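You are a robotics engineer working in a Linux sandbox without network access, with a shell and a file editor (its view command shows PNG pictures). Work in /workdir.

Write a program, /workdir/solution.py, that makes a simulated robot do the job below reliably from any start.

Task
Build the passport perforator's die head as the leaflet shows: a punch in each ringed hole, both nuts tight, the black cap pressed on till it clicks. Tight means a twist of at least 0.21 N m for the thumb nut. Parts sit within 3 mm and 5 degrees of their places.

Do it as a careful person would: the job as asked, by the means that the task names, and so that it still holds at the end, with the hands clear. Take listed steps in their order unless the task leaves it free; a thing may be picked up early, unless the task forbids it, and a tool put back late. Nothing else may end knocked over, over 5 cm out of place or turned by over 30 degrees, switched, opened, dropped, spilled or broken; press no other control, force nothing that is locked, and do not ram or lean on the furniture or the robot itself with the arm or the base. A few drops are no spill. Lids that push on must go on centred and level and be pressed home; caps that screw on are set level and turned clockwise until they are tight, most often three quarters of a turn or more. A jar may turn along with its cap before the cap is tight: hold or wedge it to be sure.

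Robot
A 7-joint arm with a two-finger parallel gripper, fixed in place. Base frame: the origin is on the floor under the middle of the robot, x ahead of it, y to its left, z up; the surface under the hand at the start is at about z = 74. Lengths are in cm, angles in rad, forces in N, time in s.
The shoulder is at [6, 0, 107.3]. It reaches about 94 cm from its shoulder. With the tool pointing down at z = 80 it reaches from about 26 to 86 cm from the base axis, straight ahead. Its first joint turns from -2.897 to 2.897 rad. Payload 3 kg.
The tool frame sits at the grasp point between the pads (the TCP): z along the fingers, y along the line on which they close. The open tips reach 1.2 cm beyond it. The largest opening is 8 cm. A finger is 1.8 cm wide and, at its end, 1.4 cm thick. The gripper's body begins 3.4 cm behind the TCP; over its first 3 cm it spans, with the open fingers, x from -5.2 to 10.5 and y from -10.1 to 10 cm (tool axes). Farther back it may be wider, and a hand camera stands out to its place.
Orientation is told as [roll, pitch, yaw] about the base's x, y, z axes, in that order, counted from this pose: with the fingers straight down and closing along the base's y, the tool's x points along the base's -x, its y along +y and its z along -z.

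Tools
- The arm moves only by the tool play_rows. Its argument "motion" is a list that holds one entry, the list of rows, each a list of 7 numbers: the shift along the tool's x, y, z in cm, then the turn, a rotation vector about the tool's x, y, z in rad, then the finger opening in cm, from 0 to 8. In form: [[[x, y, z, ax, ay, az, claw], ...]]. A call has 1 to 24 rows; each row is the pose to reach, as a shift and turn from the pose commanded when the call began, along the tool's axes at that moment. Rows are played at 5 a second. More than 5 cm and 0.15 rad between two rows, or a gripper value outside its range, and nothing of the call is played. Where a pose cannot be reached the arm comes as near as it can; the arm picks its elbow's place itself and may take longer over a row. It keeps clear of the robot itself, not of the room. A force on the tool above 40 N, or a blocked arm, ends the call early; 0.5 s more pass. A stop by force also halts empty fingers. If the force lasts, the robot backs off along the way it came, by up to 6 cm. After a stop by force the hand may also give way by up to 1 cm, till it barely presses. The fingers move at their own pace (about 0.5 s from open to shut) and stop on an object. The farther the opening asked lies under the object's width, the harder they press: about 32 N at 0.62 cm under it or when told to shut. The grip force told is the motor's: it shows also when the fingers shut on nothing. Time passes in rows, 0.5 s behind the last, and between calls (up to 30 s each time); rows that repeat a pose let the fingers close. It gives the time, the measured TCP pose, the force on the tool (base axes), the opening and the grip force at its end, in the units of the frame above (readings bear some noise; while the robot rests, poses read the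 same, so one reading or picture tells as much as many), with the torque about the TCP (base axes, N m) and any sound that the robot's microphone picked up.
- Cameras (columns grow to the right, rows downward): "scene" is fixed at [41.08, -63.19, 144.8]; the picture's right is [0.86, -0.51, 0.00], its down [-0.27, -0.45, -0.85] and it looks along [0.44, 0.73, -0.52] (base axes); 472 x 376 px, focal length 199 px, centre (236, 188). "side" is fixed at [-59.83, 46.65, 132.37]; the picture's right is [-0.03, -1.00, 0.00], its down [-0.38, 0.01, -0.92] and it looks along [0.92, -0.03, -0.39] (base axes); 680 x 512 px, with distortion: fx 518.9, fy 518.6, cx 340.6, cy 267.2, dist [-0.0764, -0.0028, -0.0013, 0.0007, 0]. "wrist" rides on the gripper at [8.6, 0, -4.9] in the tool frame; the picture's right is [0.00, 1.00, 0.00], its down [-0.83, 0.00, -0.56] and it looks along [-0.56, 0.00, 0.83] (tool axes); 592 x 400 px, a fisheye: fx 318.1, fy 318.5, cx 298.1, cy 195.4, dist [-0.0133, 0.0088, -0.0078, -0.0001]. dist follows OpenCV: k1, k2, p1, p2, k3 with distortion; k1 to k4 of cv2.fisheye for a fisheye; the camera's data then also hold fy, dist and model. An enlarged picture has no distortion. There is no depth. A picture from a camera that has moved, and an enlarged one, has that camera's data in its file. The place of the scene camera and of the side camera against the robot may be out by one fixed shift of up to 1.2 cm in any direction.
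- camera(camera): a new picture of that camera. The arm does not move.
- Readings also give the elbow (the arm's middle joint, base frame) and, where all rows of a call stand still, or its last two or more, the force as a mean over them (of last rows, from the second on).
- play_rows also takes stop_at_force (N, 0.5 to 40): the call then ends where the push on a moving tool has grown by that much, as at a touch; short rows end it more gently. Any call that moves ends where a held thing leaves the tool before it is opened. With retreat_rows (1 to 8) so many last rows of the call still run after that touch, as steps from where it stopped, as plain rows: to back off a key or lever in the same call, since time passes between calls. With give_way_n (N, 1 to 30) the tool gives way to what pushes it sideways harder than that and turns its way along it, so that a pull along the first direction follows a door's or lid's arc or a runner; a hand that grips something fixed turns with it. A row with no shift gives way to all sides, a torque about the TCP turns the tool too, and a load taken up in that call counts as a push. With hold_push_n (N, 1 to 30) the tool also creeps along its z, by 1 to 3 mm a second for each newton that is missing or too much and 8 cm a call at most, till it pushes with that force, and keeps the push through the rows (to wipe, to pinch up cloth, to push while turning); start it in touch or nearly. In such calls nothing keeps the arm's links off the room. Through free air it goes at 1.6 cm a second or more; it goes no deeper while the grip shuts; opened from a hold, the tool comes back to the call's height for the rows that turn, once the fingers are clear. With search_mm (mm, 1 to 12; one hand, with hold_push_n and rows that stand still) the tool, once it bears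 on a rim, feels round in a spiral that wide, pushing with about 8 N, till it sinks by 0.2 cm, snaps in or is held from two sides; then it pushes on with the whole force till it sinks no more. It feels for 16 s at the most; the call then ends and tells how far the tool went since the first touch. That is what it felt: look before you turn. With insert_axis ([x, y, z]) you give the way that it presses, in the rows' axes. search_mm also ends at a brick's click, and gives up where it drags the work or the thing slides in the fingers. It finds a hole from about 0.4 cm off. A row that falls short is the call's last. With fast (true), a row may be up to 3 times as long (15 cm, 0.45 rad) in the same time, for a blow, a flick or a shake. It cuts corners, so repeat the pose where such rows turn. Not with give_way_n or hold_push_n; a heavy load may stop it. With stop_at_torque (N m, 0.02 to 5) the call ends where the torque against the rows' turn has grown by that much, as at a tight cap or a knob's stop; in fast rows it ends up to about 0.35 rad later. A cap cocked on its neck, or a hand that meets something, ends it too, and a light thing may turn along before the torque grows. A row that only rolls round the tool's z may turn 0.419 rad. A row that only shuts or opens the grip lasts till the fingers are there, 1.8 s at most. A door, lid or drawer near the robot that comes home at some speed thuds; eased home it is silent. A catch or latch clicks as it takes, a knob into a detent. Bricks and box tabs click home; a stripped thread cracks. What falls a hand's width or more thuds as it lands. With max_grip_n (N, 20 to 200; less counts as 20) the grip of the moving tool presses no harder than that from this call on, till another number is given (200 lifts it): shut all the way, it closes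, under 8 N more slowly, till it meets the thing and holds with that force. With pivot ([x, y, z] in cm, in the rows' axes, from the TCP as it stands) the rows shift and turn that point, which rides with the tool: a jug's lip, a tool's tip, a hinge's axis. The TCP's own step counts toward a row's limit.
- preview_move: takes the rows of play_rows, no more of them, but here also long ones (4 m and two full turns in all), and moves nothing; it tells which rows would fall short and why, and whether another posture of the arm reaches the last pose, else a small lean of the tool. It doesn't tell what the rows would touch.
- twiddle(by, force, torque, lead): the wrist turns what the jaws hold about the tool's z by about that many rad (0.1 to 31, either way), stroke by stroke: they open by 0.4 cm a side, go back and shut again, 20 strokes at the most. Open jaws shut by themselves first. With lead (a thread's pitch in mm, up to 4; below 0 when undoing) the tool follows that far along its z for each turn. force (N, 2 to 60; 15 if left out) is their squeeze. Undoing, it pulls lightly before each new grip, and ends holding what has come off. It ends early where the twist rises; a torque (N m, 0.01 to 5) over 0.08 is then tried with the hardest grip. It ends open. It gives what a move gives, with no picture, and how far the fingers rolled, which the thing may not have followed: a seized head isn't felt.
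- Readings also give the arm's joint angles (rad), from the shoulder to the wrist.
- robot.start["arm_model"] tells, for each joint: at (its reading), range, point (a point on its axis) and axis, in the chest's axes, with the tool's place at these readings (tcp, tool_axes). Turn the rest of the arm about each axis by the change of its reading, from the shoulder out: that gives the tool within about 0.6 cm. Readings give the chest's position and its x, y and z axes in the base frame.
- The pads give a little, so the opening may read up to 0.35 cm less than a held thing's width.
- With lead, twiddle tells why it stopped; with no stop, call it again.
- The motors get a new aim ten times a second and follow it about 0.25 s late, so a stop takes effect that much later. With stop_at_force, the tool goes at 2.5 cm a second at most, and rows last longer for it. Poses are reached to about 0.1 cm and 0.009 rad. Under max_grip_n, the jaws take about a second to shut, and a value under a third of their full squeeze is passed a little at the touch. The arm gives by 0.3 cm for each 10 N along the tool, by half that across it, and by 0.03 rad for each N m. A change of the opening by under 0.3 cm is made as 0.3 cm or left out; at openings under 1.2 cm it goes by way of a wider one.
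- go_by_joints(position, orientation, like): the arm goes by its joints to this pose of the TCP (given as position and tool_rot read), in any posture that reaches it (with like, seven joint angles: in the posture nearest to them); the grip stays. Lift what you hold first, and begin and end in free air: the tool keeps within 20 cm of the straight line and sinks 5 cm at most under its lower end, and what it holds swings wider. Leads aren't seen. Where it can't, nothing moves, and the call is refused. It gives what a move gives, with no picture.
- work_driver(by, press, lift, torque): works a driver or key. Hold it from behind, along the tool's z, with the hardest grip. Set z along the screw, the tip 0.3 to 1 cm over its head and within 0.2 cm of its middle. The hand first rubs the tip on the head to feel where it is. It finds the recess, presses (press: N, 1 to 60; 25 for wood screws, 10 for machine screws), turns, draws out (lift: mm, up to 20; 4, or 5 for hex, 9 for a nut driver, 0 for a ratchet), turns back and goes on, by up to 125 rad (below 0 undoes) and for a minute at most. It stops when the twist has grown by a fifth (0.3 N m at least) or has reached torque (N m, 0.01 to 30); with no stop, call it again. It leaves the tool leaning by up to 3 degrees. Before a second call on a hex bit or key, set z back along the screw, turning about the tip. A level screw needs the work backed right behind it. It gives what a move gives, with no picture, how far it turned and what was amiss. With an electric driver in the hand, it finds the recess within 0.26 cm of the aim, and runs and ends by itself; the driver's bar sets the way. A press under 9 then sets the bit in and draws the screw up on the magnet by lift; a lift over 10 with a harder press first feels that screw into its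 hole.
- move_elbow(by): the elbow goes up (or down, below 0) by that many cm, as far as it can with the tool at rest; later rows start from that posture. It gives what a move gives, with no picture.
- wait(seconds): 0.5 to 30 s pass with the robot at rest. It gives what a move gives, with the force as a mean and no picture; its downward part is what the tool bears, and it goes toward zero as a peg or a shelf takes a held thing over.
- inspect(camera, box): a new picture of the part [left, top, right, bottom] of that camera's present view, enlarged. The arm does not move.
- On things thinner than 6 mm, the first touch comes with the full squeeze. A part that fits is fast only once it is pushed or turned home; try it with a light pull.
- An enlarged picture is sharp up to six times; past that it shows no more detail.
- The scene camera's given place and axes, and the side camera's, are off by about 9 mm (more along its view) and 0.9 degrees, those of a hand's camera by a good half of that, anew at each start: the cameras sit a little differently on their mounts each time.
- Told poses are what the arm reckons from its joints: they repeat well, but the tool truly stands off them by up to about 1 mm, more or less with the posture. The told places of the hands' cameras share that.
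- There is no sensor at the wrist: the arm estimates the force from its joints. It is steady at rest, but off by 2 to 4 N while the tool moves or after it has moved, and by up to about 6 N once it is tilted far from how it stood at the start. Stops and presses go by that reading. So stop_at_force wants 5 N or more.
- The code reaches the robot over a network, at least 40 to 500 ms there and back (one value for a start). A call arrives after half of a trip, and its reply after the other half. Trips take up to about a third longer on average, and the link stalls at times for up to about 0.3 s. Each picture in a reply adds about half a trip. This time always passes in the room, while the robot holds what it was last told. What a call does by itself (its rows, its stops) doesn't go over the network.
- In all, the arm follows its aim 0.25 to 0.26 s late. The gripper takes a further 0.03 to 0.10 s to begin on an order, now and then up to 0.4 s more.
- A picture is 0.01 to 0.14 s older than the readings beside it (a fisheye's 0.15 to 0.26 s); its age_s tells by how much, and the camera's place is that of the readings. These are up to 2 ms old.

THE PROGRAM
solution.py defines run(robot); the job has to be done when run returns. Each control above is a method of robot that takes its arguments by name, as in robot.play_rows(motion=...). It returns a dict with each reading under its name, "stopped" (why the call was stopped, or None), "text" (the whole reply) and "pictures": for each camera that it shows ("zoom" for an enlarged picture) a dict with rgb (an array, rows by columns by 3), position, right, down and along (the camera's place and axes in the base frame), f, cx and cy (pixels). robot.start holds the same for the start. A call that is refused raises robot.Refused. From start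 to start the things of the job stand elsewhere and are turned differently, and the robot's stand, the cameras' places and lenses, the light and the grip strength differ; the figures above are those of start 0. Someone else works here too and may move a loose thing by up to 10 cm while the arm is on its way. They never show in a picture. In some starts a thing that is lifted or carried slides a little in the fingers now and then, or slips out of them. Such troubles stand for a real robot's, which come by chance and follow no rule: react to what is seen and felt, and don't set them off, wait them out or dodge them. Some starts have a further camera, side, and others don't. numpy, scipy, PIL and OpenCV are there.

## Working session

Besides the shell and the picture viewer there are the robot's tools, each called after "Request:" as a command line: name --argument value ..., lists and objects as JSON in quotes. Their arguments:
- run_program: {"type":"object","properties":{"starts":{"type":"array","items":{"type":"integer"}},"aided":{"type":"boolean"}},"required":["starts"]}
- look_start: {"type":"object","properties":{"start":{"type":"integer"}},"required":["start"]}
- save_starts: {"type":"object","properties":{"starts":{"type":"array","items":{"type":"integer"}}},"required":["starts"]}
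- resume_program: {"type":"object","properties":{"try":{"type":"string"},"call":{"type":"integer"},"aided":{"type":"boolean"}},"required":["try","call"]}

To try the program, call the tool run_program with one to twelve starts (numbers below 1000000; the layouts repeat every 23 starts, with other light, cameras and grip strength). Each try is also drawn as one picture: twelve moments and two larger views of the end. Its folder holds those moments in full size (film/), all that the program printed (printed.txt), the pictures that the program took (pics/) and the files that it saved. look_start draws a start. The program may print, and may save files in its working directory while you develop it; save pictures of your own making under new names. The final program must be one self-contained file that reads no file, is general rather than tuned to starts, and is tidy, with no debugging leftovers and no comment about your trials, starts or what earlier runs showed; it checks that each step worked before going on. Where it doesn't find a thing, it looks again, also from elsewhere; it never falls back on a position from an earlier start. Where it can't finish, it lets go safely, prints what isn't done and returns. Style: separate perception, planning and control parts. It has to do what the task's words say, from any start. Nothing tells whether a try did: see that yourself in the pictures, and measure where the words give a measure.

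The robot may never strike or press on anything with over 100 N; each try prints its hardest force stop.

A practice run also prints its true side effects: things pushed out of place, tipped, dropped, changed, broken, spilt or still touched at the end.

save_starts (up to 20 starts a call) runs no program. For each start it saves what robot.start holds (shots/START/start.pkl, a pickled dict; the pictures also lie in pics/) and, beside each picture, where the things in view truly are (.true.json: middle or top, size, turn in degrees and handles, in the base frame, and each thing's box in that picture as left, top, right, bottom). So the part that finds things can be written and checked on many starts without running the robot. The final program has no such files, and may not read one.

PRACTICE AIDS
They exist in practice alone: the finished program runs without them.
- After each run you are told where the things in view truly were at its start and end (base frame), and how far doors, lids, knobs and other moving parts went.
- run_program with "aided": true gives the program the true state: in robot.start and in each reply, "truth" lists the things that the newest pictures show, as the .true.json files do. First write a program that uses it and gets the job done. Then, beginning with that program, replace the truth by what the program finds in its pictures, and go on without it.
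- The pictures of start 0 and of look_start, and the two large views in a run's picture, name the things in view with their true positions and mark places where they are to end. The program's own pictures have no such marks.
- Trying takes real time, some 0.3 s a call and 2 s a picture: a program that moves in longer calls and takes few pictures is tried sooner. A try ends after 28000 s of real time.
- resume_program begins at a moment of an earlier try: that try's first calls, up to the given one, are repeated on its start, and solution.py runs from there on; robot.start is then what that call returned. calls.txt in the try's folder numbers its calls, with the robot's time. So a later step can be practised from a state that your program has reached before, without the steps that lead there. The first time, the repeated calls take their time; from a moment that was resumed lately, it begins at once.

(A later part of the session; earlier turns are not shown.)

```bash
cd /workdir && cat src/20_parts.py src/35_fit.py
```

```text
# =====================================================================================
# The parts and the hand: solids for planning, edges for seeing
# =====================================================================================

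TABLE = 74.0


def crossing(points, rays, axis, low, high):
    """Where rays enter and leave the layer between two values of one coordinate."""
    slope = np.where(abs(rays[:, axis]) < 1e-9, 1e-9, rays[:, axis])
    a, b = (low - points[:, axis]) / slope, (high - points[:, axis]) / slope
    return np.minimum(a, b), np.maximum(a, b)


class Box:
    """A solid with faces along the axes."""

    def __init__(self, xs, ys, zs):
        self.low, self.high = np.sort([xs, ys, zs], axis=1).T.astype(float)

    def grown(self, margin):
        return Box(*np.c_[self.low - margin, self.high + margin])

    def corners(self):
        return np.array(list(itertools.product(*zip(self.low, self.high))))

    def surface(self, spacing):
        ticks = [np.linspace(a, b, int((b - a) / spacing) + 2) for a, b in zip(self.low, self.high)]
        grid = np.stack(np.meshgrid(*ticks), -1).reshape(-1, 3)
        return grid[((grid == self.low) | (grid == self.high)).any(1)]

    def distance(self, points):
        return np.linalg.norm(np.maximum(np.maximum(self.low - points, points - self.high), 0), axis=-1)

    def blocks(self, points, rays, margin):
        layers = np.array([crossing(points, rays, k, self.low[k] - margin, self.high[k] + margin) for k in range(3)])
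        return np.maximum(layers[:, 0].max(0), 0) < np.minimum(layers[:, 1].min(0), 1)

    def silhouette(self, eye):
        return []


class Cylinder:
    """An upright solid cylinder."""

    def __init__(self, radius, bottom, top, x=0.0, y=0.0):
        self.radius, self.bottom, self.top, self.centre = radius, bottom, top, np.array([x, y])

    def grown(self, margin):
        return Cylinder(self.radius + margin, self.bottom - margin, self.top + margin, *self.centre)

    def surface(self, spacing):
        heights = np.linspace(self.bottom, self.top, int((self.top - self.bottom) / spacing) + 2)
        rings = [(self.radius, z) for z in heights]
        rings += [(r, z) for r in np.arange(0, self.radius, spacing) for z in (self.bottom, self.top)]
        return np.vstack([circle(r, z, *self.centre, count=int(9 * r / spacing) + 2)[0] for r, z in rings])

    def distance(self, points):
        outward = np.linalg.norm(points[..., :2] - self.centre, axis=-1) - self.radius
        upward = np.maximum(self.bottom - points[..., 2], points[..., 2] - self.top)
        return np.hypot(np.maximum(outward, 0), np.maximum(upward, 0))

    def blocks(self, points, rays, margin):
        enter, leave = crossing(points, rays, 2, self.bottom - margin, self.top + margin)
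        off, flat = points[:, :2] - self.centre, rays[:, :2]
        a, b = (flat * flat).sum(1) + 1e-12, (off * flat).sum(1)
        root = np.sqrt(np.maximum(b * b - a * ((off * off).sum(1) - (self.radius + margin) ** 2), 0))
        return np.maximum(np.maximum(enter, (-b - root) / a), 0) < np.minimum(np.minimum(leave, (root - b) / a), 1)

    def silhouette(self, eye):
        """The two lines in which the wall ends as seen from an eye, with fewer points if they are seen end-on."""
        off = eye[:2] - self.centre
        side = np.arccos(min(1, self.radius / (np.linalg.norm(off) + 1e-9)))
        spacing = max(0.16, 0.055 * abs(eye[2] - self.top) / (np.linalg.norm(off) + 1e-9))
        lines = []
        for angle in np.arctan2(off[1], off[0]) + np.array([-side, side]):
            x, y = self.centre + self.radius * np.array([np.cos(angle), np.sin(angle)])
            lines.append(line((x, y, self.bottom), (x, y, self.top), spacing))
        return lines


def circle(radius, z, x=0.0, y=0.0, count=None):
    """Points on a level circle, and its direction at each."""
    angles = np.linspace(0, 2 * np.pi, count or int(8 + 24 * radius), endpoint=False)
    cos, sin = np.cos(angles), np.sin(angles)
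    return np.c_[x + radius * cos, y + radius * sin, z + 0 * cos], np.c_[-sin, cos, 0 * cos]


def line(start, end, spacing=0.4):
    """Points on a line, and its direction at each."""
    start, span = np.array(start, float), np.subtract(end, start)
    count = int(np.linalg.norm(span) / spacing) + 1
    return start + span * (np.arange(count)[:, None] + 0.5) / count, np.tile(unit(span), (count, 1))


def rectangle(half_x, half_y, z, x=0.0, y=0.0):
    corners = [(x + i * half_x, y + j * half_y, z) for i, j in ((1, 1), (-1, 1), (-1, -1), (1, -1))]
    return [line(corners[k - 1], corners[k]) for k in range(4)]


def joined(curves):
    return np.vstack([points for points, _ in curves]), np.vstack([ways for _, ways in curves])


class Shape:
    """A kind of thing, with its origin in the middle of its underside.

    `top` are the edges that show from above, `edges` the further ones; `paint` tells how well
    colours suit it, as a number from 0 to 1.
    """

    def __init__(self, name, solids, top=(), edges=(), paint=None, spacing=0.4, count=1):
        self.name, self.solids, self.paint, self.count = name, solids, paint, count
        self.top, self.edges = list(top), list(top) + list(edges)
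        self.cloud = np.vstack([solid.surface(spacing) for solid in solids])
        self.core = np.vstack([solid.grown(-0.14).surface(spacing) for solid in solids])
        self.bounds = Box(*np.c_[self.cloud.min(0), self.cloud.max(0)])
        self.height = self.bounds.high[2]
        self.radius = np.linalg.norm(self.cloud[:, :2], axis=1).max()
        self.round = all(isinstance(solid, Cylinder) for solid in solids)

    def blocks(self, points, eye, margin):
        return np.any([solid.blocks(points, eye - points, margin) for solid in self.solids], axis=0)

    def outline(self, eye):
        """The edge points that show from an eye, and the edges' directions."""
        points, ways = joined(self.edges + [curve for solid in self.solids for curve in solid.silhouette(eye)])
        seen = ~self.blocks(points, eye, -0.012)
        return points[seen], ways[seen]


@dataclass(eq=False)
class Thing:
    shape: Shape
    pose: Pose

    @property
    def middle(self):
        return self.pose(UP * self.shape.height / 2)

    def cloud(self):
        return self.pose(self.shape.cloud)

    def reached(self, points, depth):
        """Whether any of the points lies that deep in the thing."""
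        local = self.pose.inverse()(points)
        return any(solid.grown(-depth).distance(local).min() == 0 for solid in self.shape.solids)

    def hides(self, points, eye, margin=-0.012):
        back = self.pose.inverse()
        return self.shape.blocks(back(points), back(eye), margin)


class Group:
    """Things that move as one, seen as one shape with the origin of the first."""

    name, paint, round = "stack", None, False

    def __init__(self, things):
        self.members = [Thing(thing.shape, things[0].pose.inverse() @ thing.pose) for thing in things]
        self.radius, self.height = things[0].shape.radius, things[0].shape.height

    def outline(self, eye):
        curves = [(member.pose, member.shape.outline(member.pose.inverse()(eye))) for member in self.members]
        points, ways = joined([(pose(points), ways @ pose.R.T) for pose, (points, ways) in curves])
        seen = ~np.any([member.hides(points, eye) for member in self.members], axis=0)
        return points[seen], ways[seen]


def ramp(value, low, high):
    return np.clip((value - low) / (high - low), 0, 1)


def painted(*colour, hue=0.3, gloss=0.0):
    """Tells how well colours match this one, give or take some hue; a glossy one varies more in brightness."""
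    def match(rgb):
        ratios = np.log((rgb + 8.0) / (np.array(colour, np.float32) + 8.0))
        return ramp(np.ptp(ratios, axis=-1), 2 * hue, hue) * ramp(abs(ratios.mean(-1)) - gloss, 0.8, 0.45)
    return match


TABLE_COLOUR = (200, 175, 135)
TABLE_PAINT = painted(*TABLE_COLOUR, hue=0.08, gloss=0.4)
POSTS = (-7.0, 7.0)
POST_TOP = 9.0
SHANK = 2.8
PLATE_LENGTH, PLATE_WIDTH = 16.6, 5.6
HOLES = [(2.1 * i, 1.8 * j) for i in range(-2, 3) for j in (-1, 0, 1)]
RINGED_HOLES = [(2.1 * i, 1.8 * j) for i in range(-2, 3) for j in (-1, 0, 1) if (i + j) % 2]


def plate(name, thickness, paint, top=(), edges=(), solids=()):
    half_x, half_y = PLATE_LENGTH / 2, PLATE_WIDTH / 2
    upper, lower = ([*rectangle(half_x, half_y, z), *(circle(0.445, z, x) for x in POSTS)] for z in (thickness, 0))
    body = Box((-half_x, half_x), (-half_y, half_y), (0, thickness))
    return Shape(name, [body, *solids], [*upper, *top], [*lower, *edges], paint)


SHOE = Shape("die shoe",
             [Box((-8.97, 8.97), (-3.97, 3.97), (0, 1.8)), *(Cylinder(0.39, 1.8, 8.85, x) for x in POSTS)],
             rectangle(8.97, 3.97, 1.8),
             [*rectangle(8.97, 3.97, 0),
              *(circle(r, z, x) for x in POSTS for r, z in ((0.39, 1.8), (0.39, 8.85), (0.3, POST_TOP)))],
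             painted(119, 113, 105))
DIE_PLATE = plate("die plate", 0.6, painted(46, 53, 70, gloss=0.25),
                  *([circle(0.325, z, *hole) for hole in HOLES] for z in (0.6, 0)))
HOLDER = plate("punch holder", 1.0, painted(212, 156, 60),
               [circle(0.754 if hole in RINGED_HOLES else 0.325, 1.0, *hole) for hole in HOLES],
               [circle(r, 1.0, *hole) for hole in RINGED_HOLES for r in (0.325, 0.462)])
BACKING_PLATE = plate("backing plate", 0.6, painted(82, 152, 83),
                      edges=[circle(0.8, 0.6), circle(0.8, 1.55), circle(0.65, 1.7)], solids=[Cylinder(0.8, 0.6, 1.55)])
SPRING = Shape("spring", [Cylinder(1.0, 0, 2.5)], [circle(1.0, 2.5), circle(0.45, 2.5)],
               [circle(1.0, 0), circle(0.45, 0)], painted(186, 72, 58), count=2)
PUNCH = Shape("punch", [Cylinder(0.3, 0, SHANK), Cylinder(0.64, SHANK, 3.8)], [circle(0.62, 3.8)],
              [circle(0.64, SHANK)], painted(165, 156, 144, hue=0.115, gloss=0.1), count=8)
EMPTY_HOLE = Shape("empty hole", [Box((-0.3, 0.3), (-0.3, 0.3), (-0.5, -0.1))], [circle(0.325, 0), circle(0.462, 0)])
NUT = Shape("thumb nut", [Cylinder(0.8, 0, 0.5), Cylinder(1.39, 0.5, 1.5)], [circle(1.39, 1.5), circle(0.425, 1.5)],
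            [circle(1.39, 0.5), circle(0.8, 0), circle(0.425, 0)], painted(150, 108, 36, gloss=0.45), count=2)
CAP = Shape("cap", [Cylinder(1.4, 0, 1.6), Cylinder(0.6, 1.6, 1.9)], [circle(1.4, 1.6)], [circle(1.4, 0)],
            painted(73, 66, 60))

BLOCK = Shape("punch block", [Box((-7.2, 7.2), (-3.6, 3.6), (0, 2.4))],
              [*rectangle(7.2, 3.6, 2.4), *(circle(0.33, 2.4, x, y) for x in (-5.4, -1.8, 1.8, 5.4) for y in (-2, 2))],
              rectangle(7.2, 3.6, 0), painted(74, 68, 64), 0.6)
REST = Shape("plate rest",
             [*(Box((x - 0.6, x + 0.6), (-12.5, 12.5), (0, 1.4)) for x in (-6.2, 6.2)),
              *(Box((-5.6, 5.6), (y - 0.8, y + 0.8), (0, 0.6)) for y in (-10.5, 10.5))],
             [*rectangle(0.6, 12.5, 1.4, -6.2), *rectangle(0.6, 12.5, 1.4, 6.2),
              *rectangle(5.6, 0.8, 0.6, 0, -10.5), *rectangle(5.6, 0.8, 0.6, 0, 10.5)])
LEAFLET_LEAN = np.radians(30)
LEAFLET = Shape("leaflet", [Box((-21, 21), (0, 0.4), (0.5, 30.5)), Box((-21, 21), (0.4, 17), (2, 11))], [],
                [line((-21, 0, 0.5), (21, 0, 0.5), 1), *(line((x, 0, 0.5), (x, 0, 24), 0.5) for x in (-21, 21))],
                spacing=1.2)

PLATES = (DIE_PLATE, HOLDER, BACKING_PLATE)
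REVERSIBLE = (SPRING, DIE_PLATE)


def alike(pose, shape, turns=36):
    """The poses in which a part looks the same as in this one."""
    sides = [pose] + [pose @ Pose(shape.height * UP, turn((np.pi, 0, 0)))] * (shape in REVERSIBLE)
    yaws = np.linspace(0, 2 * np.pi, turns if shape.round else 2, endpoint=False)
    return [side @ Pose.level(0, 0, 0, yaw) for side in sides for yaw in yaws]


def turned_over(pose, shape):
    """The pose of a punch, nut or plate that is the other way up, with its widest piece in the same place."""
    height = shape.solids[1].bottom + shape.solids[1].top if shape.round else shape.solids[0].high[2]
    return pose @ Pose(height * UP, turn((np.pi, 0, 0)))


@dataclass(eq=False)
class Seat:
    """Where a part goes on its base.

    It begins to engage `entry` over that place, may drop home from `drop` over it, and is later
    screwed down by `sink`.
    """
    shape: Shape
    base: Shape
    place: tuple
    entry: float
    drop: float
    sink: float = 0.0

    def pose(self, base):
        return base.pose @ Pose(self.place)

    def holds(self, thing, base):
        """Whether the thing sits in this seat of the base."""
        def close(pose):
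            x, y, z = thing.pose.p - pose.p
            askew = thing.pose.angle(pose) > (0.15 if self.shape.round else 0.02)
            return np.hypot(x, y) < 0.3 and -0.45 - self.sink < z < 0.45 and not askew

        matching = thing.shape is self.shape and base.shape is self.base
        return matching and any(map(close, alike(self.pose(base), self.shape)))


SEATS = [Seat(DIE_PLATE, SHOE, (0, 0, 1.8), 7.2, 1.5),
         *(Seat(SPRING, SHOE, (x, 0, 2.4), 6.6, 2.4) for x in POSTS),
         Seat(HOLDER, SHOE, (0, 0, 4.9), 4.1, 0.6),
         *(Seat(PUNCH, HOLDER, (*hole, -1.8), SHANK, 1.5) for hole in RINGED_HOLES),
         Seat(BACKING_PLATE, SHOE, (0, 0, 6.9), 2.1, 0.0),
         *(Seat(NUT, SHOE, (x, 0, 8.25), 0.75, 0.0, 0.75) for x in POSTS),
         Seat(CAP, BACKING_PLATE, (0, 0, 0.7), 1.0, 0.0)]
NICHES = SEATS + [Seat(PUNCH, HOLDER, (*hole, -1.8), SHANK, 1.5) for hole in HOLES if hole not in RINGED_HOLES]

CAMERA_PLACE = np.array([8.6, 0, -4.9])
CAMERA_AHEAD = np.array([-0.5625, 0, 0.8268])
CAMERA_SLANT = 0.597


def finger_boxes(gap):
    """The fingers in the tool's frame at an opening; the tips come first."""
    steps = [(0.9, 0.0, 1.45, -0.6, 1.2), (1.0, 0.3, 2.0, -1.4, -0.6), (1.1, 0.3, 2.8, -3.4, -1.4)]
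    return [Box((-half, half), (side * (gap / 2 + inner), side * (gap / 2 + outer)), (top, bottom))
            for half, inner, outer, top, bottom in steps for side in (-1, 1)]


def finger_fronts(gap):
    """The edges that the finger tips turn to the camera, in the tool's frame."""
    ends = [((0.1, 0.93), (0.85, 0.93)), ((0.92, -0.4), (0.92, 0.85)), ((1.415, -0.4), (1.415, 0.7))]
    edges = [line(*((0.958, side * (gap / 2 + y), z) for y, z in pair), 0.12) for pair in ends for side in (-1, 1)]
    return Shape("fingers", finger_boxes(gap)[:2], edges)


HAND_BOXES = [Box((-2.1, 2.1), (-10.2, 10.2), (-7.4, -3.4)),    # The gripper's body, from the front to the back.
              Box((-3.3, 3.3), (-5.0, 5.0), (-7.4, -5.2)),
              Box((-3.3, 3.3), (-10.4, 10.4), (-10.6, -7.4)),
              Box((-5.25, -2.1), (-2.2, 2.2), (-10.6, -4.5)),   # Its plug.
              Box((8.6, 10.2), (-1.6, 1.6), (-5.7, -4.85)),     # The camera and its bracket.
              Box((7.1, 11.0), (-1.6, 1.6), (-7.3, -5.6)),
              Box((3.0, 11.5), (-2.2, 2.2), (-12.0, -7.3)),
              Box((-5.5, 5.5), (-5.5, 5.5), (-27.0, -10.6))]    # The wrist.
def edge_field(rgb):
    """For each pixel, how clearly an edge runs there: the doubled angle's cosine and sine."""
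    smooth = cv2.GaussianBlur(rgb.astype(np.float32), (0, 0), 0.7)
    dx, dy = (cv2.Sobel(smooth, -1, *order, scale=1 / 8) for order in ((1, 0), (0, 1)))
    total = np.ones((1, 3), np.float32)
    xx, yy, xy = (cv2.transform(product, total) for product in (dx * dx, dy * dy, dx * dy))
    level = 2 * cv2.GaussianBlur(xx + yy, (0, 0), 2.0) + 12.0
    return cv2.merge([(xx - yy) / level, 2 * xy / level])


def sample(image, pixels, method=cv2.INTER_LINEAR):
    """The image's values at a table of pixels."""
    return cv2.remap(image, pixels.astype(np.float32), None, method)


class Sighting:
    """A thing's edges as one view would show them, less what the hand and other things hide."""

    def __init__(self, view, shape, pose, others):
        self.view, self.shape, self.pose = view, shape, pose
        self.others = [other for other in others if other.pose.distance(pose) < other.shape.radius + shape.radius + 12]
        eye = view.camera.p
        points, ways = shape.outline(pose.inverse()(eye))
        world = pose(points)
        seen = self.shows(world)
        self.share = seen.mean()
        self.points = points[seen]
        self.pixels = view.pixels(world[seen])
        self.along = unit(view.pixels(pose(self.points + 0.01 * ways[seen])) - self.pixels)
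        self.across = np.c_[-self.along[:, 1], self.along[:, 0]]
        self.scale = view.lens.focal[0] / np.linalg.norm(pose(UP * shape.height / 2) - eye)

    def shows(self, points):
        hidden = [other.hides(points, self.view.camera.p) for other in self.others]
        return self.view.shows(points) & ~np.any(hidden, axis=0)

    def colours(self, points):
        """The picture's colours at those of the points that show."""
        columns, rows = np.rint(self.view.pixels(points[self.shows(points)])).astype(int).T
        return self.view.rgb[rows, columns] * self.view.mount.balance

    def agreement(self, shifts, turns, blur):
        """For each nudge of the pose, the summed edge response; edges are smeared by blur (cm)."""
        back = self.view.camera.inverse()
        arms = (self.points @ self.pose.R.T) @ (back.R @ turns).transpose(0, 2, 1)
        pixels = self.view.lens.pixels(arms + back(self.pose.p + shifts)[:, None])
        low = np.clip(self.pixels.min(0) - 4 * blur * self.scale - 12, 0, None).astype(int)
        high = (self.pixels.max(0) + 4 * blur * self.scale + 12).astype(int)
        shrink = max(1, int(blur * self.scale / 1.5))
        crop = self.view.rgb[low[1]:high[1], low[0]:high[0]]
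        crop = cv2.resize(crop, None, fx=1 / shrink, fy=1 / shrink, interpolation=cv2.INTER_AREA)
        smear = max(0.5, blur * self.scale / shrink)
        field = cv2.GaussianBlur(edge_field(crop), (0, 0), smear) * np.hypot(1, smear / 0.9)
        found = sample(field, (pixels - low + 0.5) / shrink - 0.5)
        x, y = self.across.T
        return np.minimum(found[..., 0] * (x * x - y * y) + found[..., 1] * (2 * x * y), 1).sum(1)

    def nearest_edges(self, reach):
        """For each point, whether the picture has an edge within reach (cm), and its pixel."""
        span = max(2.5, reach * self.scale)
        steps = np.arange(-np.ceil(span) - 3, np.ceil(span) + 3.1, 0.5)
        across = self.pixels[:, None] + steps[:, None] * self.across[:, None]
        profile = sum(sample(self.view.rgb, across + k * self.along[:, None], cv2.INTER_CUBIC).astype(np.float32)
                      for k in (-1.5, -0.5, 0.5, 1.5)) / 4
        slope = np.linalg.norm(gaussian_filter1d(profile, 1.9, axis=1, order=1), axis=2) * 2
        before, here, after = slope[:, :-2], slope[:, 1:-1], slope[:, 2:]
        peaks = (here >= before) & (here > after) & (here > 2)
        merit = peaks * np.sqrt(here) * np.exp(-1.4 * (steps[1:-1] / span) ** 2)
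        best = np.arange(len(merit)), merit.argmax(1)
        bend = np.minimum(before[best] - 2 * here[best] + after[best], -1e-6)
        offsets = steps[1:-1][best[1]] + 0.25 * (before[best] - after[best]) / bend
        return merit[best] > 0, self.pixels + offsets[:, None] * self.across

    def equations(self, reach):
        """A row for each edge found: how its miss grows with nudges of the thing and the mount, and the miss."""
        found, edges = self.nearest_edges(reach)
        camera = self.view.camera
        local = camera.inverse()(self.pose(self.points))
        moved = np.array([self.view.lens.pixels(local + 1e-3 * axis) for axis in np.eye(3)])
        pull = ((moved - self.pixels) * self.across).sum(2).T / 1e-3
        push = pull @ camera.R.T
        misses = ((self.pixels - edges) * self.across).sum(1)
        rows = np.c_[push, np.cross(self.points @ self.pose.R.T, push), -pull, np.cross(pull, local), misses]
        return rows[found] / (0.3 + 0.25 * reach * self.scale)


def robust_step(slopes, misses, start):
    """The step that shrinks most misses and keeps start + step small."""
    step = np.zeros(len(start))
    for _ in range(4):
        weights = 0.25 / (1 + (misses + slopes @ step) ** 2)
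        weighted = slopes.T * weights
        step = -np.linalg.solve(weighted @ slopes + np.eye(len(start)), weighted @ misses + start)
    return step


class Matcher:
    """Fits a shape to views.

    A doubt is six spreads: shifts and turns along the given axes, about a pivot that lies by
    the given offset from the thing's origin.
    """

    def __init__(self, shape, views, others=(), axes=np.eye(3), pivot=np.zeros(3)):
        self.shape, self.views, self.others = shape, views, others
        self.axes = np.kron(np.eye(2), axes)
        self.axes[:3, 3:] = np.cross(pivot, axes.T).T

    def sightings(self, pose):
        """The best few sightings of the shape in a pose."""
        middle, radius = pose(UP * self.shape.height / 2), self.shape.radius
        near = [view for view in self.views
                if view.lens.covers(view.pixels(middle), -radius * view.lens.focal[0] / view.camera.distance(pose))]
        found = [Sighting(view, self.shape, pose, self.others) for view in near]
        found = sorted((s for s in found if len(s.points) > 7), key=lambda s: -s.scale * s.share)
        return found[:7]

    def evidence(self, pose):
        """How many outline points the views bear out, and how many they should show."""
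        sightings = self.sightings(pose)
        found = sum(s.agreement(np.zeros((1, 3)), np.eye(3)[None], 0.03)[0] for s in sightings)
        return found, sum(len(s.points) for s in sightings) + 5

    def best(self, poses):
        """The pose that accounts for most edges, earlier ones first, and its support, from about 0 to 1."""
        found, expected = np.array([self.evidence(pose) for pose in poses]).T
        k = np.argmax(found - 0.3 * expected - 0.01 * expected.max() * np.arange(len(poses)))
        return poses[k], found[k] / expected[k]

    def paint(self, pose):
        """How much of the thing's body shows in its colour."""
        colours = np.vstack([np.zeros((0, 3))] + [s.colours(pose(self.shape.core)) for s in self.sightings(pose)])
        return self.shape.paint(colours).sum() / (len(colours) + 5) if self.shape.paint else 1.0

    def search(self, pose, doubt, tries=400):
        """The best pose within a few doubts: rounds of ever closer random nudges."""
        random = np.random.default_rng(0)
        doubt = np.array(doubt, float)
        lever = max(self.shape.radius, self.shape.height / 2)
        size = max(doubt[:3].max(), lever * doubt[3:].max() / 2)
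        best, share = np.zeros((1, 6)), 1.0
        while share * size > 0.05:
            centre = pose.nudged(self.axes @ best[0])
            sightings = self.sightings(centre)
            scattered = best[np.arange(tries) % len(best)] + random.normal(size=(tries, 6)) * doubt * share
            nudges = np.clip(np.vstack([best, scattered]), -3 * doubt, 3 * doubt)
            relative = (nudges - best[0]) @ self.axes.T
            turns = Rotation.from_rotvec(relative[:, 3:]).as_matrix()
            blur = 0.45 * share * size + 0.03
            score = sum((s.agreement(relative[:, :3], turns, blur) for s in sightings), np.zeros(len(nudges)))
            best = nudges[np.argsort(-score, kind="stable")[:12]]
            share *= 0.62
        return pose.nudged(self.axes @ best[0])

    def equations(self, pose, reach):
        return np.vstack([np.zeros((0, 13))] + [s.equations(reach) for s in self.sightings(pose)])

    def refine(self, pose, doubt, reaches=(0.15, 0.08, 0.04), start=None):
        """The pose that lays the outline on the nearest edges; the doubt counts from the given pose."""
        basis = self.axes * np.array(doubt, float)
        nudge = np.zeros(6)
        if start is not None:
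            nudge = np.linalg.pinv(basis) @ np.r_[start.p - pose.p, turn_vector(start.R @ pose.R.T)]
        for reach in reaches:
            rows = self.equations(pose.nudged(basis @ nudge), reach)
            nudge += robust_step(rows[:, :6] @ basis, rows[:, 12], nudge)
        return pose.nudged(basis @ nudge)

    def fit(self, pose, doubt, either_way=True):
        """The fitted pose and its support; the backing plate, or a standing punch, may be the other way up."""
        poses = [self.refine(pose, doubt, start=start) for start in (pose, self.search(pose, doubt))]
        if either_way and (self.shape is BACKING_PLATE or (self.shape is PUNCH and abs(pose.R[2, 2]) > 0.7)):
            poses += [turned_over(fitted, self.shape) for fitted in poses]
        return self.best(poses)
```

```bash
cd /workdir && cat dev/wrap.py dev/build.sh; cat src/30_views.py src/40_detect.py
```

```text
# ---------------- dev wrapper (not part of the final program) ----------------
import sys as _sys, time as _time, traceback as _tb, pickle as _pk, json as _js, os as _os
_sys.path.insert(0,'/workdir/dev')
import rec as _rec
np.set_printoptions(precision=2,suppress=True,linewidth=250)
cv2.setNumThreads(1)
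_C=_js.load(open('/workdir/dev/cfg.json')); _C={**_C,**_C.get(_os.getcwd().split('start')[-1],{})}; _rng=np.random.default_rng(abs(hash(_os.getcwd()))%2**31)
_T=open('trace.txt','w'); _S={'r':None,'t':0,'depth':0,'fits':open('fits.pkl','wb'),'states':open('states.pkl','wb'),'drop':None,'prints':0,'drops':0}
_N={'stack':'die shoe','punch':'die punch','spring':'urethane spring','cap':'strike cap','plate rest':'die plate rest'}
_SH={s.name:s for s in (SHOE,BLOCK,REST,LEAFLET,*PLATES,SPRING,NUT,CAP,PUNCH)}
def _f(x):
    if isinstance(x,Pose): return '%s/%s'%(x.p,np.array(hand_angles(x.R)) if x.R[2,2]<-.3 else turn_vector(x.R))
    if isinstance(x,Thing): return '%s@%s'%(x.shape.name,x.pose.p)+('T%.2f'%x.pose.tilt if x.pose.tilt>.05 else '')
    if isinstance(x,Seat): return '%s%s'%(x.shape.name,np.array(x.place))
    if isinstance(x,Placing): return 'drop %.2f %s'%(x.drop,_f(x.goal))
    if isinstance(x,Grasp): return 'w%.1f %s'%(x.width,_f(x.tool))
    if isinstance(x,float): return '%.2f'%x
    if isinstance(x,list): return '%dv'%len(x) if x and isinstance(x[0],View) else ''
    if callable(x): return '.'
    return str(x)[:60]
def _log(*a): print('%4d %6.1f'%(_S['r'].n,_S['r'].time),' '*_S['depth'],*a,file=_T,flush=True)
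def _wrap(cls,name,pre=True,post=None):
    f=getattr(cls,name)
    def g(self,*a,**k):
        if pre: _log('>',name,*map(_f,a))
        _S['depth']+=1
        try: r=f(self,*a,**k)
        except Mishap as e:
            if not getattr(e,'seen',0): e.seen=1; _log('MISHAP',*e.args)
            raise
        finally: _S['depth']-=1
        if post: post(self,r,*a,**k)
        return r
    setattr(cls,name,g)
def _truth(shape,pose):
    mid=pose(UP*(4.5 if shape.height>8 else shape.height/2))
    c=[mid-x['centre'] for x in (_S['r'].truth or []) if x['name']==_N.get(shape.name,shape.name)]
    return min(c,key=np.linalg.norm) if c else ''
_fit=Matcher.fit
def _fit2(self,pose,doubt,**k):
    p,r=_fit(self,pose,doubt,**k); f=_sys._getframe(1); caller=f.f_code.co_name
    if caller=='<listcomp>': caller=f.f_back.f_code.co_name
    if caller in('locate','still_there','track_stack','track_load'):
        _log({'still_there':'chk','track_load':'load'}.get(caller,'fit'),self.shape.name,'%.2f'%r,'d',p.p-pose.p,turn_vector(p.R@pose.R.T),'err',_truth(self.shape,p))
        _pk.dump(dict(n=_S['r'].n,caller=caller,shape=self.shape.name,views=[v.n for v in self.views],prior=(pose.p,pose.R),pose=(p.p,p.R),doubt=doubt,axes=self.axes,rating=r,others=[(t.shape.name,t.pose.p,t.pose.R) for t in self.others],mount=(self.views[0].mount.pose.p,self.views[0].mount.pose.R,self.views[0].mount.balance)),_S['fits']); _S['fits'].flush()
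    return p,r
Matcher.fit=_fit2
_vi=View.__init__
def _vi2(self,*a): _vi(self,*a); self.n=_S['r'].n
View.__init__=_vi2
def _tt(t): return (t.shape.name,t.pose.p,t.pose.R)
def _dump(kind,**k):
    j=_S['job']; sc=j.scene; m=j.eye.mount; L=j.arm.load
    _pk.dump(dict(k,kind=kind,n=_S['r'].n,things=[_tt(t) for t in sc.things],seated=[sc.things.index(t) for t in sc.seated],table=sc.table and dict(vars(sc.table)),mount=(m.pose.p,m.pose.R,m.balance),
        load=L and (_tt(L.thing),L.grip.p,L.grip.R,L.width),claw=j.arm.claw,aim=(j.arm.aim.p,j.arm.aim.R),middle=j.hand.middle_bearing,step=_S.get('step',0)),_S['states']); _S['states'].flush()
_rv=Scene.revise
def _rv2(self,views,centre,radius):
    _dump('revise',views=[v.n for v in views],centre=centre,radius=radius); old=list(self.things); _rv(self,views,centre,radius)
    _log('revised: gone',*[_f(t) for t in old if t not in self.things],'| new',*['%s err %s'%(_f(t),_truth(t.shape,t.pose)) for t in self.things if t not in old],'| missing',[s.name for s in self.missing()])
    for s in self.parts_missing(): _log('   truth',[(x['centre'],x['tilt']) for x in (_S['r'].truth or []) if x['name']==_N.get(s.name,s.name) and not any(np.linalg.norm(t.middle-x['centre'])<.6 for t in self.all(s))])
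Scene.revise=_rv2
def _scene(self,r,*a,**k): _log('scene',len(self.things),'missing',[s.name for s in self.missing()],*[_f(t) for t in self.things])
def _arm_drop(s,r,thing,*a,**k):
    if r and _rng.random()<_C.get('drop',{}).get(thing.shape.name,0) and _S['drops']<_C.get('most',99) and _S.get('last')!=_S['step']: _S['drop']=_rng.uniform(*_C.get('range',(0,1.2)))
_play=Arm.play
def _play2(self,path,claw=None,**k):
    if _S['drop'] is not None and self.load and _sys._getframe(1).f_code.co_name=='go':
        u,_S['drop']=_S['drop'],None; _S['drops']+=1; _S['last']=_S['step']; n=min(len(path)-1,int(u*len(path))); a=max(0,n-12)
        if a: _play(self,path[:a])
        P=(path+[path[-1]]*4)[a:n+3]; steps=[self.aim.inverse()@p for p in P]
        self.read(self.robot.play_rows(motion=[[np.r_[s.p,turn_vector(s.R),0 if i<n-a else self.load.width+1.2].tolist() for i,s in enumerate(steps)]])); self.aim=self.pose
        _log('DROP',self.load.thing.shape.name,'u %.2f'%u,_f(path[n])); self.read(self.robot.play_rows(motion=[[[0]*7]])); raise Mishap('dropped on purpose')
    return _play(self,path,claw,**k)
Arm.play=_play2
for _n in('fill','run_down','tighten','press_cap','confirm','insert','strokes','make_room'): _wrap(Job,_n)
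_wrap(Scene,'check_top',pre=False,post=lambda s,r,*a:r or _log('EMPTY SEAT'))
_wrap(Job,'sight',post=lambda s,r,*a:_log('=',_f(r),'grip',_f(s.arm.load.grip)))
_wrap(Job,'gauge',pre=False,post=lambda s,r,*a:_log('gauge %.2f'%r))
_wrap(Job,'fetch',pre=False); _wrap(Handler,'pick',post=_arm_drop)
for _n in('take','drag_free','set_aside','recover','look_round','release','search_table','follow_hint'): _wrap(Handler,_n)
_wrap(Handler,'go',pre=False,post=lambda s,r,*a:_log('went',_f(s.arm.pose),'e',s.arm.pose.p-a[0].p,'q',np.array(s.arm.joints)[[2,3,4,6]]))
_wrap(Scene,'survey',pre=False,post=_scene); _wrap(Scene,'find_stack')
_wrap(Arm,'feel',pre=False,post=lambda s,r,*a:_log('feel e',s.pose.p-a[0].p,(s.stopped or '')[:50]))
_wrap(Arm,'line_up',pre=False,post=lambda s,r,*a:_log('lined',s.pose.p-a[0].p,turn_vector(s.pose.R@a[0].R.T)*10))
_wrap(Arm,'swing',pre=False,post=lambda s,r,*a:_log('swung') if _S['r'].n>45 else 0)
_wrap(Scene,'move_stack',pre=False,post=lambda s,r,*a:_log('stack',a[0].shape.name,a[1].p,'%.3f'%a[1].yaw,'err',_truth(a[0].shape,a[1])))
_wrap(Arm,'wipe',post=lambda s,r,*a:_log('wiped',_f(s.pose),s.stopped)); _wrap(Arm,'wiggle'); _wrap(Arm,'set_fingers',pre=False,post=lambda s,r,*a:_log('fingers',a[0],s.gap))
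_wrap(Arm,'twiddle',pre=False,post=lambda s,r,*a,**k:_log('twiddle',s.stopped))
if _C.get('spun'):
    _tg=touching
    def touching(spot,axes): return _tg(spot+(abs(axes[2,1])<_C['spun'])*99*UP,axes)
_pl=Job.placing
def _pl2(self,seat,planner,load,turns=36):
    if seat.shape is PUNCH and _S.get('step') in _C.get('topple',()) and _S.get('toppled')!=_S['step']:
        H=self.base(HOLDER).pose; ring=H((*seat.place[:2],1.0)); goals=[]
        for yaw in np.arange(16)*np.pi/8+.1:
            p=resting(PUNCH,np.pi/2-.12,yaw); p=p.shifted(ring-p(3.3*UP)*[1,1,0]+.03*UP); tip=H.inverse()(p.p)
            if abs(tip[0])<8 and abs(tip[1])<2.5 and not any(t.reached(p(PUNCH.cloud),-.12) for t in self.scene.stack() if t.shape in (PUNCH,SHOE)): goals+=alike(p,PUNCH,turns)
        if goals: return planner.placing(load,goals,.5,.3)
    return _pl(self,seat,planner,load,turns)
Job.placing=_pl2
_cf=Job.confirm
def _cf2(self,seat,part):
    if _S.get('step') in _C.get('topple',()) and _S.get('toppled')!=_S['step']: _S['toppled']=_S['step']; _log('DROP toppled',part.pose.tilt)
    return _cf(self,seat,part)
Job.confirm=_cf2
_lc=Scene.locate
def _lc2(self,thing,views,doubt):
    if thing.shape is PUNCH and thing in self.seated:
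        _log('RATED',*['%.2f'%_fit(Matcher(PUNCH,V,self.others(thing)),thing.pose,doubt)[1] for V in (views[:1],views[1:],views) if V],'true',[(x['centre'],x['tilt']) for x in (_S['r'].truth or []) if x['name']=='die punch' and np.linalg.norm(x['centre']-thing.middle)<2.9 and x['tilt']>20])
    return _lc(self,thing,views,doubt)
Scene.locate=_lc2
_rc=Handler.recover
def _rc2(self,place): _dump('recover',place=place); _S['drop']=None; return _rc(self,place)
Handler.recover=_rc2
_ps=Job.persist
def _steal(j):
    sc=j.scene; things,seated=list(sc.things),list(sc.seated); p=sc.top(); p=p[_rng.integers(len(p))]; keep=p.pose
    try:
        if j.hand.pick(p,lambda L:0):
            to=j.base(HOLDER).pose((_rng.uniform(-4,4),_rng.uniform(-1,1),0))-keep.p; _S['drop']=None
            j.arm.move(j.arm.aim.shifted((to[0],to[1],-1.6))); j.arm.load=None; j.arm.set_fingers(3.0); j.arm.move(j.arm.aim.raised(5)); _log('DROP stolen punch')
    except Mishap: j.arm.load=None; j.arm.set_fingers(3.0); j.arm.move(j.arm.aim.raised(5)); _log('DROP stolen punch slipped')
    p.pose=keep; sc.things,sc.seated,sc.held=things,seated,[]
def _plant(j,mode):
    global release_tilts
    h,A,sc=j.hand,j.arm,j.scene; keep=release_tilts; shape={'nut':NUT,'cap':CAP}.get(mode,PUNCH)
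    try:
        if mode.startswith('far'):
            shape=PLATES[int(mode[3])]; p=sc.loose(shape)[0]; K=h.kinematics; P=h.planner(p); tk=cKDTree(P.points[:2].T); spots=[]
            for b in h.middle_bearing+np.arange(-1.2,1.2,.03):
                at=lambda r:Pose.level(*K.from_polar(r,b,0,0).p[:2],TABLE,b+np.pi/2+float(mode[4:] or 0))
                o=np.vstack([at(r)(shape.bounds.grown(2).surface(1.5)) for r in (68,76,82,90)])
                if sc.table.inset(o)>0: spots.append((tk.query(o[:,:2])[0].min(),b,at(76)))
            room,b,spot=max(spots,key=lambda s:s[0]); _log('far spot',room,_f(spot)); h.free_spots=lambda *a:[spot]
            try:
                if not h.pick(p,h.stowing_cost(p)): return
                h.set_aside()
            finally: del h.free_spots
            out=turn(b*UP)[:,0]; t=Pose(spot.p-2.0*out+shape.solids[0].high[2]*UP,hand_axes(b+np.pi,.8))@Pose((.9,0,-1.2))
            h.go(t.raised(6),0); A.feel(t.raised(-1),.25); A.wipe(out*14.3,14); A.move(A.aim.raised(6)); _log('DROP far'); h.recover(spot.p+13*out); h.recover(spot.p)
        elif mode=='corridor':
            if not any(h.pick(p,lambda L:0) for p in sc.loose(PUNCH) if p.pose.tilt<.1): return
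            Lf=sc.all(LEAFLET)[0]; F=Pose.level(*Lf.pose.p,Lf.pose.yaw); x=np.clip(F.inverse()(sc.stack()[0].pose.p)[0]+_rng.uniform(-12,12),-19,19); P=h.planner(); at=F((x,-_rng.uniform(2.5,4.5),0))
            c=[Pose(at+z*UP,hand_axes(F.yaw+y,p)) for z in np.arange(4,14.) for p in(0,.2,-.2) for y in np.arange(4)*np.pi/2]
            t=next(t for t in c if P.descent_cost(t,2.5,6)<3 and P.room(t,2.5,A.load)>.4); h.go(t.raised(6)); A.descend(t); A.play([A.aim],2.6); A.load=None; sc.held=[]; A.move(t.raised(6)); _log('DROP corridor',F.inverse()(t.p)); h.recover(at)
        else:
            for tilt in RESTING_TILTS[shape]:
                p=max(sc.loose(shape),key=lambda t:t.pose.tilt); release_tilts=lambda s:[(tilt,0,tilt)]
                if h.pick(p,h.stowing_cost(p)): h.set_aside(); h.look_round(p.middle,10)
            _log('DROP planted',mode,[_f(p) for p in sc.loose(shape) if p.pose.tilt>1])
    except Mishap as m: release_tilts=keep; h.recover(m.place)
    release_tilts=keep
def _flip(j,shape):
    "really turns an upright plate over by telling the planner that it lies turned over"
    h,A,sc=j.hand,j.arm,j.scene
    for k in range(4):
        try:
            p=sc.loose(shape)[0]; h.look_round(p.middle,10); p=sc.loose(shape)[0]
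            if p.pose.tilt>2: return
            keep=p.pose; p.pose=turned_over(keep,shape); h.check_place=lambda t:None; h.track_load=lambda v:True
            try:
                ok=h.pick(p,h.stowing_cost(p))
                if ok: h.set_aside()
            finally: del h.check_place,h.track_load
            if ok: _log('DROP flipped',shape.name); return
            p.pose=keep
            if h.pick(p,h.stowing_cost(p)): h.set_aside()
        except Mishap as m: h.recover(m.place)
def _flips(j,shape,count):
    h,sc=j.hand,j.scene; seat=next(s for s in SEATS if s.shape is shape)
    for k in range(count):
        _flip(j,shape)
        if k==count-1: return
        def right():
            while sc.loose(shape)[0].pose.tilt>2:
                p=sc.loose(shape)[0]
                if h.pick(p,h.stowing_cost(p),True): h.set_aside(); _log('DROP righted',[_f(t) for t in sc.loose(shape)])
                else: h.drag_free(p)
        _ps(j,right)
def _cycles(j,count):
    import re
    A=j.arm; res={}; keep=ROUND_GRIPS[BACKING_PLATE]; rel=j.hand.release; seat=SEATS[12]; mode=[None]
    def release(rise):
        if mode[0] and A.load.thing.shape is BACKING_PLATE and A.aim.p[2]>TABLE+7:
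            if mode[0]=='rest': A.play([A.aim.raised(z) for z in (-.08,-.16,-.16)])
            w=A.load.width; A.play([A.aim],w+1); s=A.stopped; res.setdefault(mode[0]+('' if (w>3)==(mode[0]=='flat') else '?'),[]).append(int(re.search(r'at (\d+) N',s)[1]) if s else 0); _log('RELEASED',mode[0],s)
        rel(rise)
    j.hand.release=release
    for k in range(count):
        kind=('flat','shank','rest')[k%3]; mode[0]=None; ROUND_GRIPS[BACKING_PLATE]=keep; P=j.base(BACKING_PLATE)
        try:
            if j.hand.pick(P,j.hand.stowing_cost(P)): j.hand.set_aside()
        except Mishap as m: j.hand.recover(m.place)
        if kind=='flat': ROUND_GRIPS.pop(BACKING_PLATE)
        mode[0]=kind
        try: _ps(j,partial(j.fill,seat))
        except Mishap: break
    for k,v in res.items(): print(k,v)
def _ps2(self,step):
    if _C.get('flips') and _S.get('step',0)==1:
        for k,n in _C['flips']: _flips(self,PLATES[k],n)
    if _C.get('cycles') and _S.get('step',0)==14: _cycles(self,_C['cycles']); raise Mishap('dev stop')
    if _S.get('step',0)>=_C.get('stop',99): raise Mishap('dev stop')
    if _S.get('step',0) in _C.get('steal',()): _steal(self)
    if str(_S.get('step',0)) in _C.get('plant',{}): _plant(self,_C['plant'][str(_S.get('step',0))])
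    _dump('step')
    try: _ps(self,step)
    except Mishap: raise
    except Exception: print(_tb.format_exc()[-900:]); raise
    _S['step']=_S.get('step',0)+1
Job.persist=_ps2
def _restore(j,st):
    sc=j.scene; T=lambda n,p,R:Thing(_SH[n],Pose(p,R)); sc.things=[T(*t) for t in st['things']]; sc.seated=[sc.things[i] for i in st['seated']]
    sc.table=TableTop.__new__(TableTop); vars(sc.table).update(st['table']); m=j.eye.mount; m.pose=Pose(*st['mount'][:2]); m.balance=st['mount'][2]
    j.arm.claw=st['claw']; j.arm.aim=Pose(*st['aim']); j.hand.middle_bearing=st['middle']; _S['step']=st['step']; rest=j.steps()[st['step']:]; j.steps=lambda:rest
    if st['load']: t,p,R,w=st['load']; j.arm.load=Load(T(*t),Pose(p,R),w); sc.held=[j.arm.load.thing]
    if st['kind']=='recover': j.hand.recover(st['place'])
def run(robot):
    _S['r']=r=_rec.Rec(robot); t=_time.time(); c=_time.process_time()
    try:
        st=None
        if _C.get('resume'):
            d='/workdir/runs/'+_C['resume']; st=[s for s in _rec.load(d,'states.pkl') if s['n']==_C['call'] and s['kind']!='revise'][0]
            r.start={**_pk.load(open(d+'/log.pkl','rb'))[2],**{k:v for k,v in r.start.items() if k!='arm_model'}}
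        _S['job']=j=Job(r)
        if st: _restore(j,st)
        j.run()
    except Exception: print(_tb.format_exc()[-900:])
    print('calls %d sim %.0f real %.0f cpu %.0f drops %d'%(r.n,r.time,_time.time()-t,_time.process_time()-c,_S['drops']),'MB',__import__('resource').getrusage(0).ru_maxrss//1024)
#!/bin/bash
# build.sh [dev]  -> solution.py
cd /workdir
python - "$@" <<'PY'
import glob,sys
parts=[open(f).read().strip('\n') for f in sorted(glob.glob('src/[0-9]*.py'))]
text=parts[0]+'\n'+'\n\n\n'.join(parts[1:])+'\n'
if 'dev' in sys.argv: text+=open('dev/wrap.py').read()
compile(text,'solution.py','exec'); open('solution.py','w').write(text); print(len(text.splitlines()),'lines')
PY
# =====================================================================================
# Perception
# =====================================================================================


class Mount:
    """Where the wrist camera sits on the tool, and the factors that take out its colour cast."""

    def __init__(self, tool, picture):
        axes = np.array([picture["right"], picture["down"], picture["along"]]).T
        self.nominal = tool.inverse() @ Pose(picture["position"], Rotation.from_matrix(axes).as_matrix())
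        self.pose = self.nominal
        self.lens = Lens(picture)
        self.balance = np.ones(3, np.float32)


class Lens:
    """Maps between a picture's pixels and directions in the camera's frame."""

    def __init__(self, picture):
        self.focal = np.array([picture["f"], picture.get("fy", picture["f"])])
        self.centre = np.array([picture["cx"], picture["cy"]])
        self.size = np.array(picture["rgb"].shape[1::-1])
        self.fisheye = np.array(picture["dist"]) if picture.get("model") == "fisheye" else None

    def pixels(self, points):
        side, depth = points[..., :2], points[..., 2:]
        if self.fisheye is None:
            return side / np.maximum(depth, 1e-3) * self.focal + self.centre
        radius = np.hypot(side[..., :1], side[..., 1:]) + 1e-9
        angle = np.minimum(np.arctan2(radius, depth), 1.4)
        bent = angle * np.polyval([*self.fisheye[::-1], 1], angle * angle)
        return side * (bent / radius) * self.focal + self.centre

    def rays(self, pixels):
        flat = (pixels - self.centre) / self.focal
        if self.fisheye is not None:
            flat = cv2.fisheye.undistortPoints(flat[None], np.eye(3), self.fisheye)[0]
        return unit(np.c_[flat, np.ones(len(flat))])

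    def covers(self, pixels, border=3):
        return ((pixels >= border) & (pixels < self.size - 1 - border)).all(-1)


class Outlook:
    """What the wrist camera can see from a pose of the hand, past the fingers and their load."""

    def __init__(self, tool, gap, mount, load=None):
        self.tool, self.gap, self.mount, self.lens = tool, gap, mount, mount.lens
        self.screens = finger_boxes(gap) + HAND_BOXES[:1]
        self.carried = [Thing(load.thing.shape, tool @ load.grip)] if load else []

    @property
    def camera(self):
        return self.tool @ self.mount.pose

    def pixels(self, points):
        return self.lens.pixels(self.camera.inverse()(points))

    def shows(self, points):
        """Which points are in the picture and not behind the hand or its load."""
        local = self.tool.inverse()(points)
        hidden = [box.blocks(local, self.mount.pose.p - local, -0.03) for box in self.screens]
        hidden += [thing.hides(points, self.camera.p, 0.08) for thing in self.carried]
        return self.lens.covers(self.pixels(points)) & ~np.any(hidden, axis=0) & (points[:, 2] > TABLE - 0.6)


class View(Outlook):
    """An outlook with its picture."""

    def __init__(self, picture, *outlook):
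        super().__init__(*outlook)
        self.rgb = np.ascontiguousarray(picture["rgb"])
        self.lens = Lens(picture)

    def but(self, **changes):
        """A copy with some of the attributes changed."""
        view = copy.copy(self)
        vars(view).update(changes)
        return view

    def cover(self, clouds):
        """A mask of the pixels that convex bodies cover, each given by points."""
        mask = np.zeros(self.rgb.shape[:2], np.uint8)
        for local in map(self.camera.inverse(), clouds):
            ahead = local[unit(local)[:, 2] > 0.3]
            if len(ahead):
                hull = cv2.convexHull((ahead[:, :2] / ahead[:, 2:]).astype(np.float32), returnPoints=False)
                corners = unit(ahead[hull[:, 0]])
                rim = np.linspace(corners, np.roll(corners, -1, axis=0), 10, axis=1).reshape(-1, 3)
                cv2.fillPoly(mask, [np.rint(self.lens.pixels(rim)).astype(np.int32)], 1)
        return mask

    def uncovered(self, things=()):
        """A mask of the pixels that neither the hand nor the things cover."""
        fingers = [self.tool(box.grown(0.25).surface(0.5)) for box in finger_boxes(self.gap)]
        return 1 - self.cover(fingers + [thing.cloud() for thing in [*things, *self.carried]])

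    def without(self, things, table):
        """A copy of the view in which all that the things, the table or the room account for has the table's colour."""
        colours = self.rgb * self.mount.balance
        known = np.maximum(TABLE_PAINT(colours), 1 - cv2.erode(self.cover([table.cloud]), np.ones((15, 15), np.uint8)))
        solids = [(thing, solid) for thing in things for solid in thing.shape.solids]
        for thing, solid in sorted(solids, key=lambda pair: pair[0].pose(pair[1].surface(2.0))[:, 2].max()):
            paint, margin = thing.shape.paint, 0.35 if thing.shape is LEAFLET else 0.2
            inside, near = (self.cover([thing.pose(solid.grown(grow).surface(1.0))]) > 0 for grow in (-0.15, margin))
            known[inside] = 0
            suits = np.maximum(paint(colours[near] * 0.8), paint(colours[near] * 1.8)) if paint else 1
            known[near] = np.maximum(known[near], suits)
        blended = self.rgb + (TABLE_COLOUR - colours) / self.mount.balance * known[..., None]
        return self.but(rgb=np.clip(blended, 0, 255).astype(np.uint8))
class Overview:
    """The views laid over each other on level planes above a floor: edges at a plane's height coincide."""

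    CELL = 0.2
    HEIGHTS = (0.7, 1.6, 2.45, 3.7)

    def __init__(self, views, low, high, hiding=(), floor=TABLE):
        self.origin, self.floor = np.array(low, float), floor
        self.size = tuple(int(n) for n in (np.array(high) - low) / self.CELL)
        self.edges = np.zeros((len(self.HEIGHTS), *self.size[::-1], 3), np.float32)
        self.colour = np.zeros((*self.size[::-1], 4), np.float32)
        for view in views:
            self.add(view, hiding)
        self.coverage = self.colour[..., 3]
        self.colour = self.colour[..., :3] / (self.coverage[..., None] + 1e-3) * views[0].mount.balance
        self.edges = self.edges[..., :2] / (self.edges[..., 2:] + 0.6)

    def add(self, view, hiding):
        foot, above = view.camera.p[:2], view.camera.p[2] - self.floor
        half = 300
        cell = 1.15 * above / half
        offsets = np.stack(np.meshgrid(*[np.arange(-half, half + 1, 10) * cell] * 2), -1)
        coarse = view.pixels(np.dstack([foot + offsets, np.full(offsets.shape[:2], self.floor)]))
        grid = np.stack(np.meshgrid(*[np.arange(2 * half + 1, dtype=np.float32) / 10] * 2), -1)
        pixels = sample(coarse.astype(np.float32), grid)
        plan = sample(view.rgb, pixels, cv2.INTER_CUBIC)
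        weight = cv2.erode(sample(view.uncovered(hiding), pixels, cv2.INTER_NEAREST), np.ones((9, 9), np.uint8))
        weight = weight * ramp(np.hypot(*(grid * 10 - half).T), half, 0.6 * half).astype(np.float32)
        edges = cv2.GaussianBlur(np.dstack([edge_field(plan) * weight[..., None], weight]), (0, 0), 0.7)

        def laid(image, height):
            zoom = cell * (1 - height / above) / self.CELL
            shift = (foot - self.origin) / self.CELL - zoom * half
            return cv2.warpAffine(image, np.c_[zoom * np.eye(2), shift], self.size)

        for plane, height in zip(self.edges, self.HEIGHTS):
            plane += laid(edges, height)
        self.colour += laid(np.dstack([plan * weight[..., None], weight]), 1.2)

    def response(self, planes, curves, pose, coarseness):
        """At each cell, how well the curves' edges show, turned as in the pose and set there."""
        points, ways = joined(curves)
        points, ways = pose(points), unit((ways @ pose.R.T)[:, :2])
        levels = abs(points[:, 2:] - self.HEIGHTS).argmin(1)
        half = int(abs(points[:, :2]).max() / (self.CELL * coarseness)) + 2
        kernels = np.zeros((len(planes), 2, 2 * half + 1, 2 * half + 1), np.float32)
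        cells = points[:, :2] / (self.CELL * coarseness) + half
        for corner in itertools.product((0, 1), repeat=2):
            near = np.floor(cells).astype(int) + corner
            share = (1 - abs(cells - near)).prod(1) / len(points)
            np.add.at(kernels, (levels, 0, *near.T[::-1]), share * (ways[:, 1] ** 2 - ways[:, 0] ** 2))
            np.add.at(kernels, (levels, 1, *near.T[::-1]), share * -2 * ways[:, 0] * ways[:, 1])
        return coarseness * sum(cv2.filter2D(planes[level][k], -1, kernels[level, k])
                                for level in set(levels) for k in (0, 1))

    def spread(self, plane, shape, pose, coarseness):
        """At each cell, a plane's mean under the shape, turned as in the pose and set there."""
        outline = pose(shape.cloud)[:, :2] * 0.85 / (self.CELL * coarseness)
        half = int(abs(outline).max()) + 1
        kernel = np.zeros((2 * half + 1,) * 2, np.float32)
        cv2.fillConvexPoly(kernel, cv2.convexHull(np.rint(outline + half).astype(np.int32)), 1)
        return cv2.filter2D(plane, -1, kernel / kernel.sum())

    def candidates(self, shape, postures, count, taken, table):
        """The likeliest poses of a shape in any of the postures, over the table and away from things already found."""
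        coarseness = 1 if shape.radius < 3 else 2
        unexplained = 1 - self.footprints(taken)
        planes = [[shrunk(plane[..., k] * unexplained, coarseness) for k in (0, 1)] for plane in self.edges]
        paint = shape.paint and shape.paint(shrunk(self.colour, coarseness)).astype(np.float32)
        best, choice = -1, 0
        for k, (pose, curves) in enumerate(postures):
            score = self.response(planes, curves, pose, coarseness)
            too_thin = shape is PUNCH and pose.tilt < 0.5 and pose.p[2] > -1
            if shape.paint and not too_thin:
                score *= 0.15 + 0.85 * self.spread(paint, shape, pose, coarseness)
            choice, best = np.where(score > best, k, choice), np.maximum(score, best)
        rows, columns = np.nonzero((best == maximum_filter(best, 7)) & (best > 0.02))
        places = self.origin + (np.c_[columns, rows] * coarseness + (coarseness - 1) / 2) * self.CELL
        order = [k for k in np.argsort(-best[rows, columns]) if table.inset(places[k]) > -1.5][:count]
        return [postures[choice[rows[k], columns[k]]][0].shifted((*places[k], self.floor)) for k in order]

    def table_colour(self):
        """The colour of the table top, which is the large bright area."""
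        colours = self.colour[self.coverage > 0.5]
        brightness = colours.sum(1)
        return np.median(colours[brightness > np.percentile(brightness, 70)], axis=0)

    def footprints(self, things):
        """A mask of the cells where the things rise over the floor."""
        mask = np.zeros(self.size[::-1], np.float32)
        for points in (thing.pose(solid.surface(0.6)) for thing in things for solid in thing.shape.solids):
            if points[:, 2].max() > self.floor + 0.3:
                cells = np.rint((points[:, :2] - self.origin) / self.CELL).astype(np.int32)
                cv2.fillConvexPoly(mask, cv2.convexHull(cells), 1)
        return cv2.dilate(mask, np.ones((3, 3), np.uint8))


def shrunk(image, factor):
    return image if factor == 1 else cv2.resize(image, None, fx=1 / factor, fy=1 / factor, interpolation=cv2.INTER_AREA)
```

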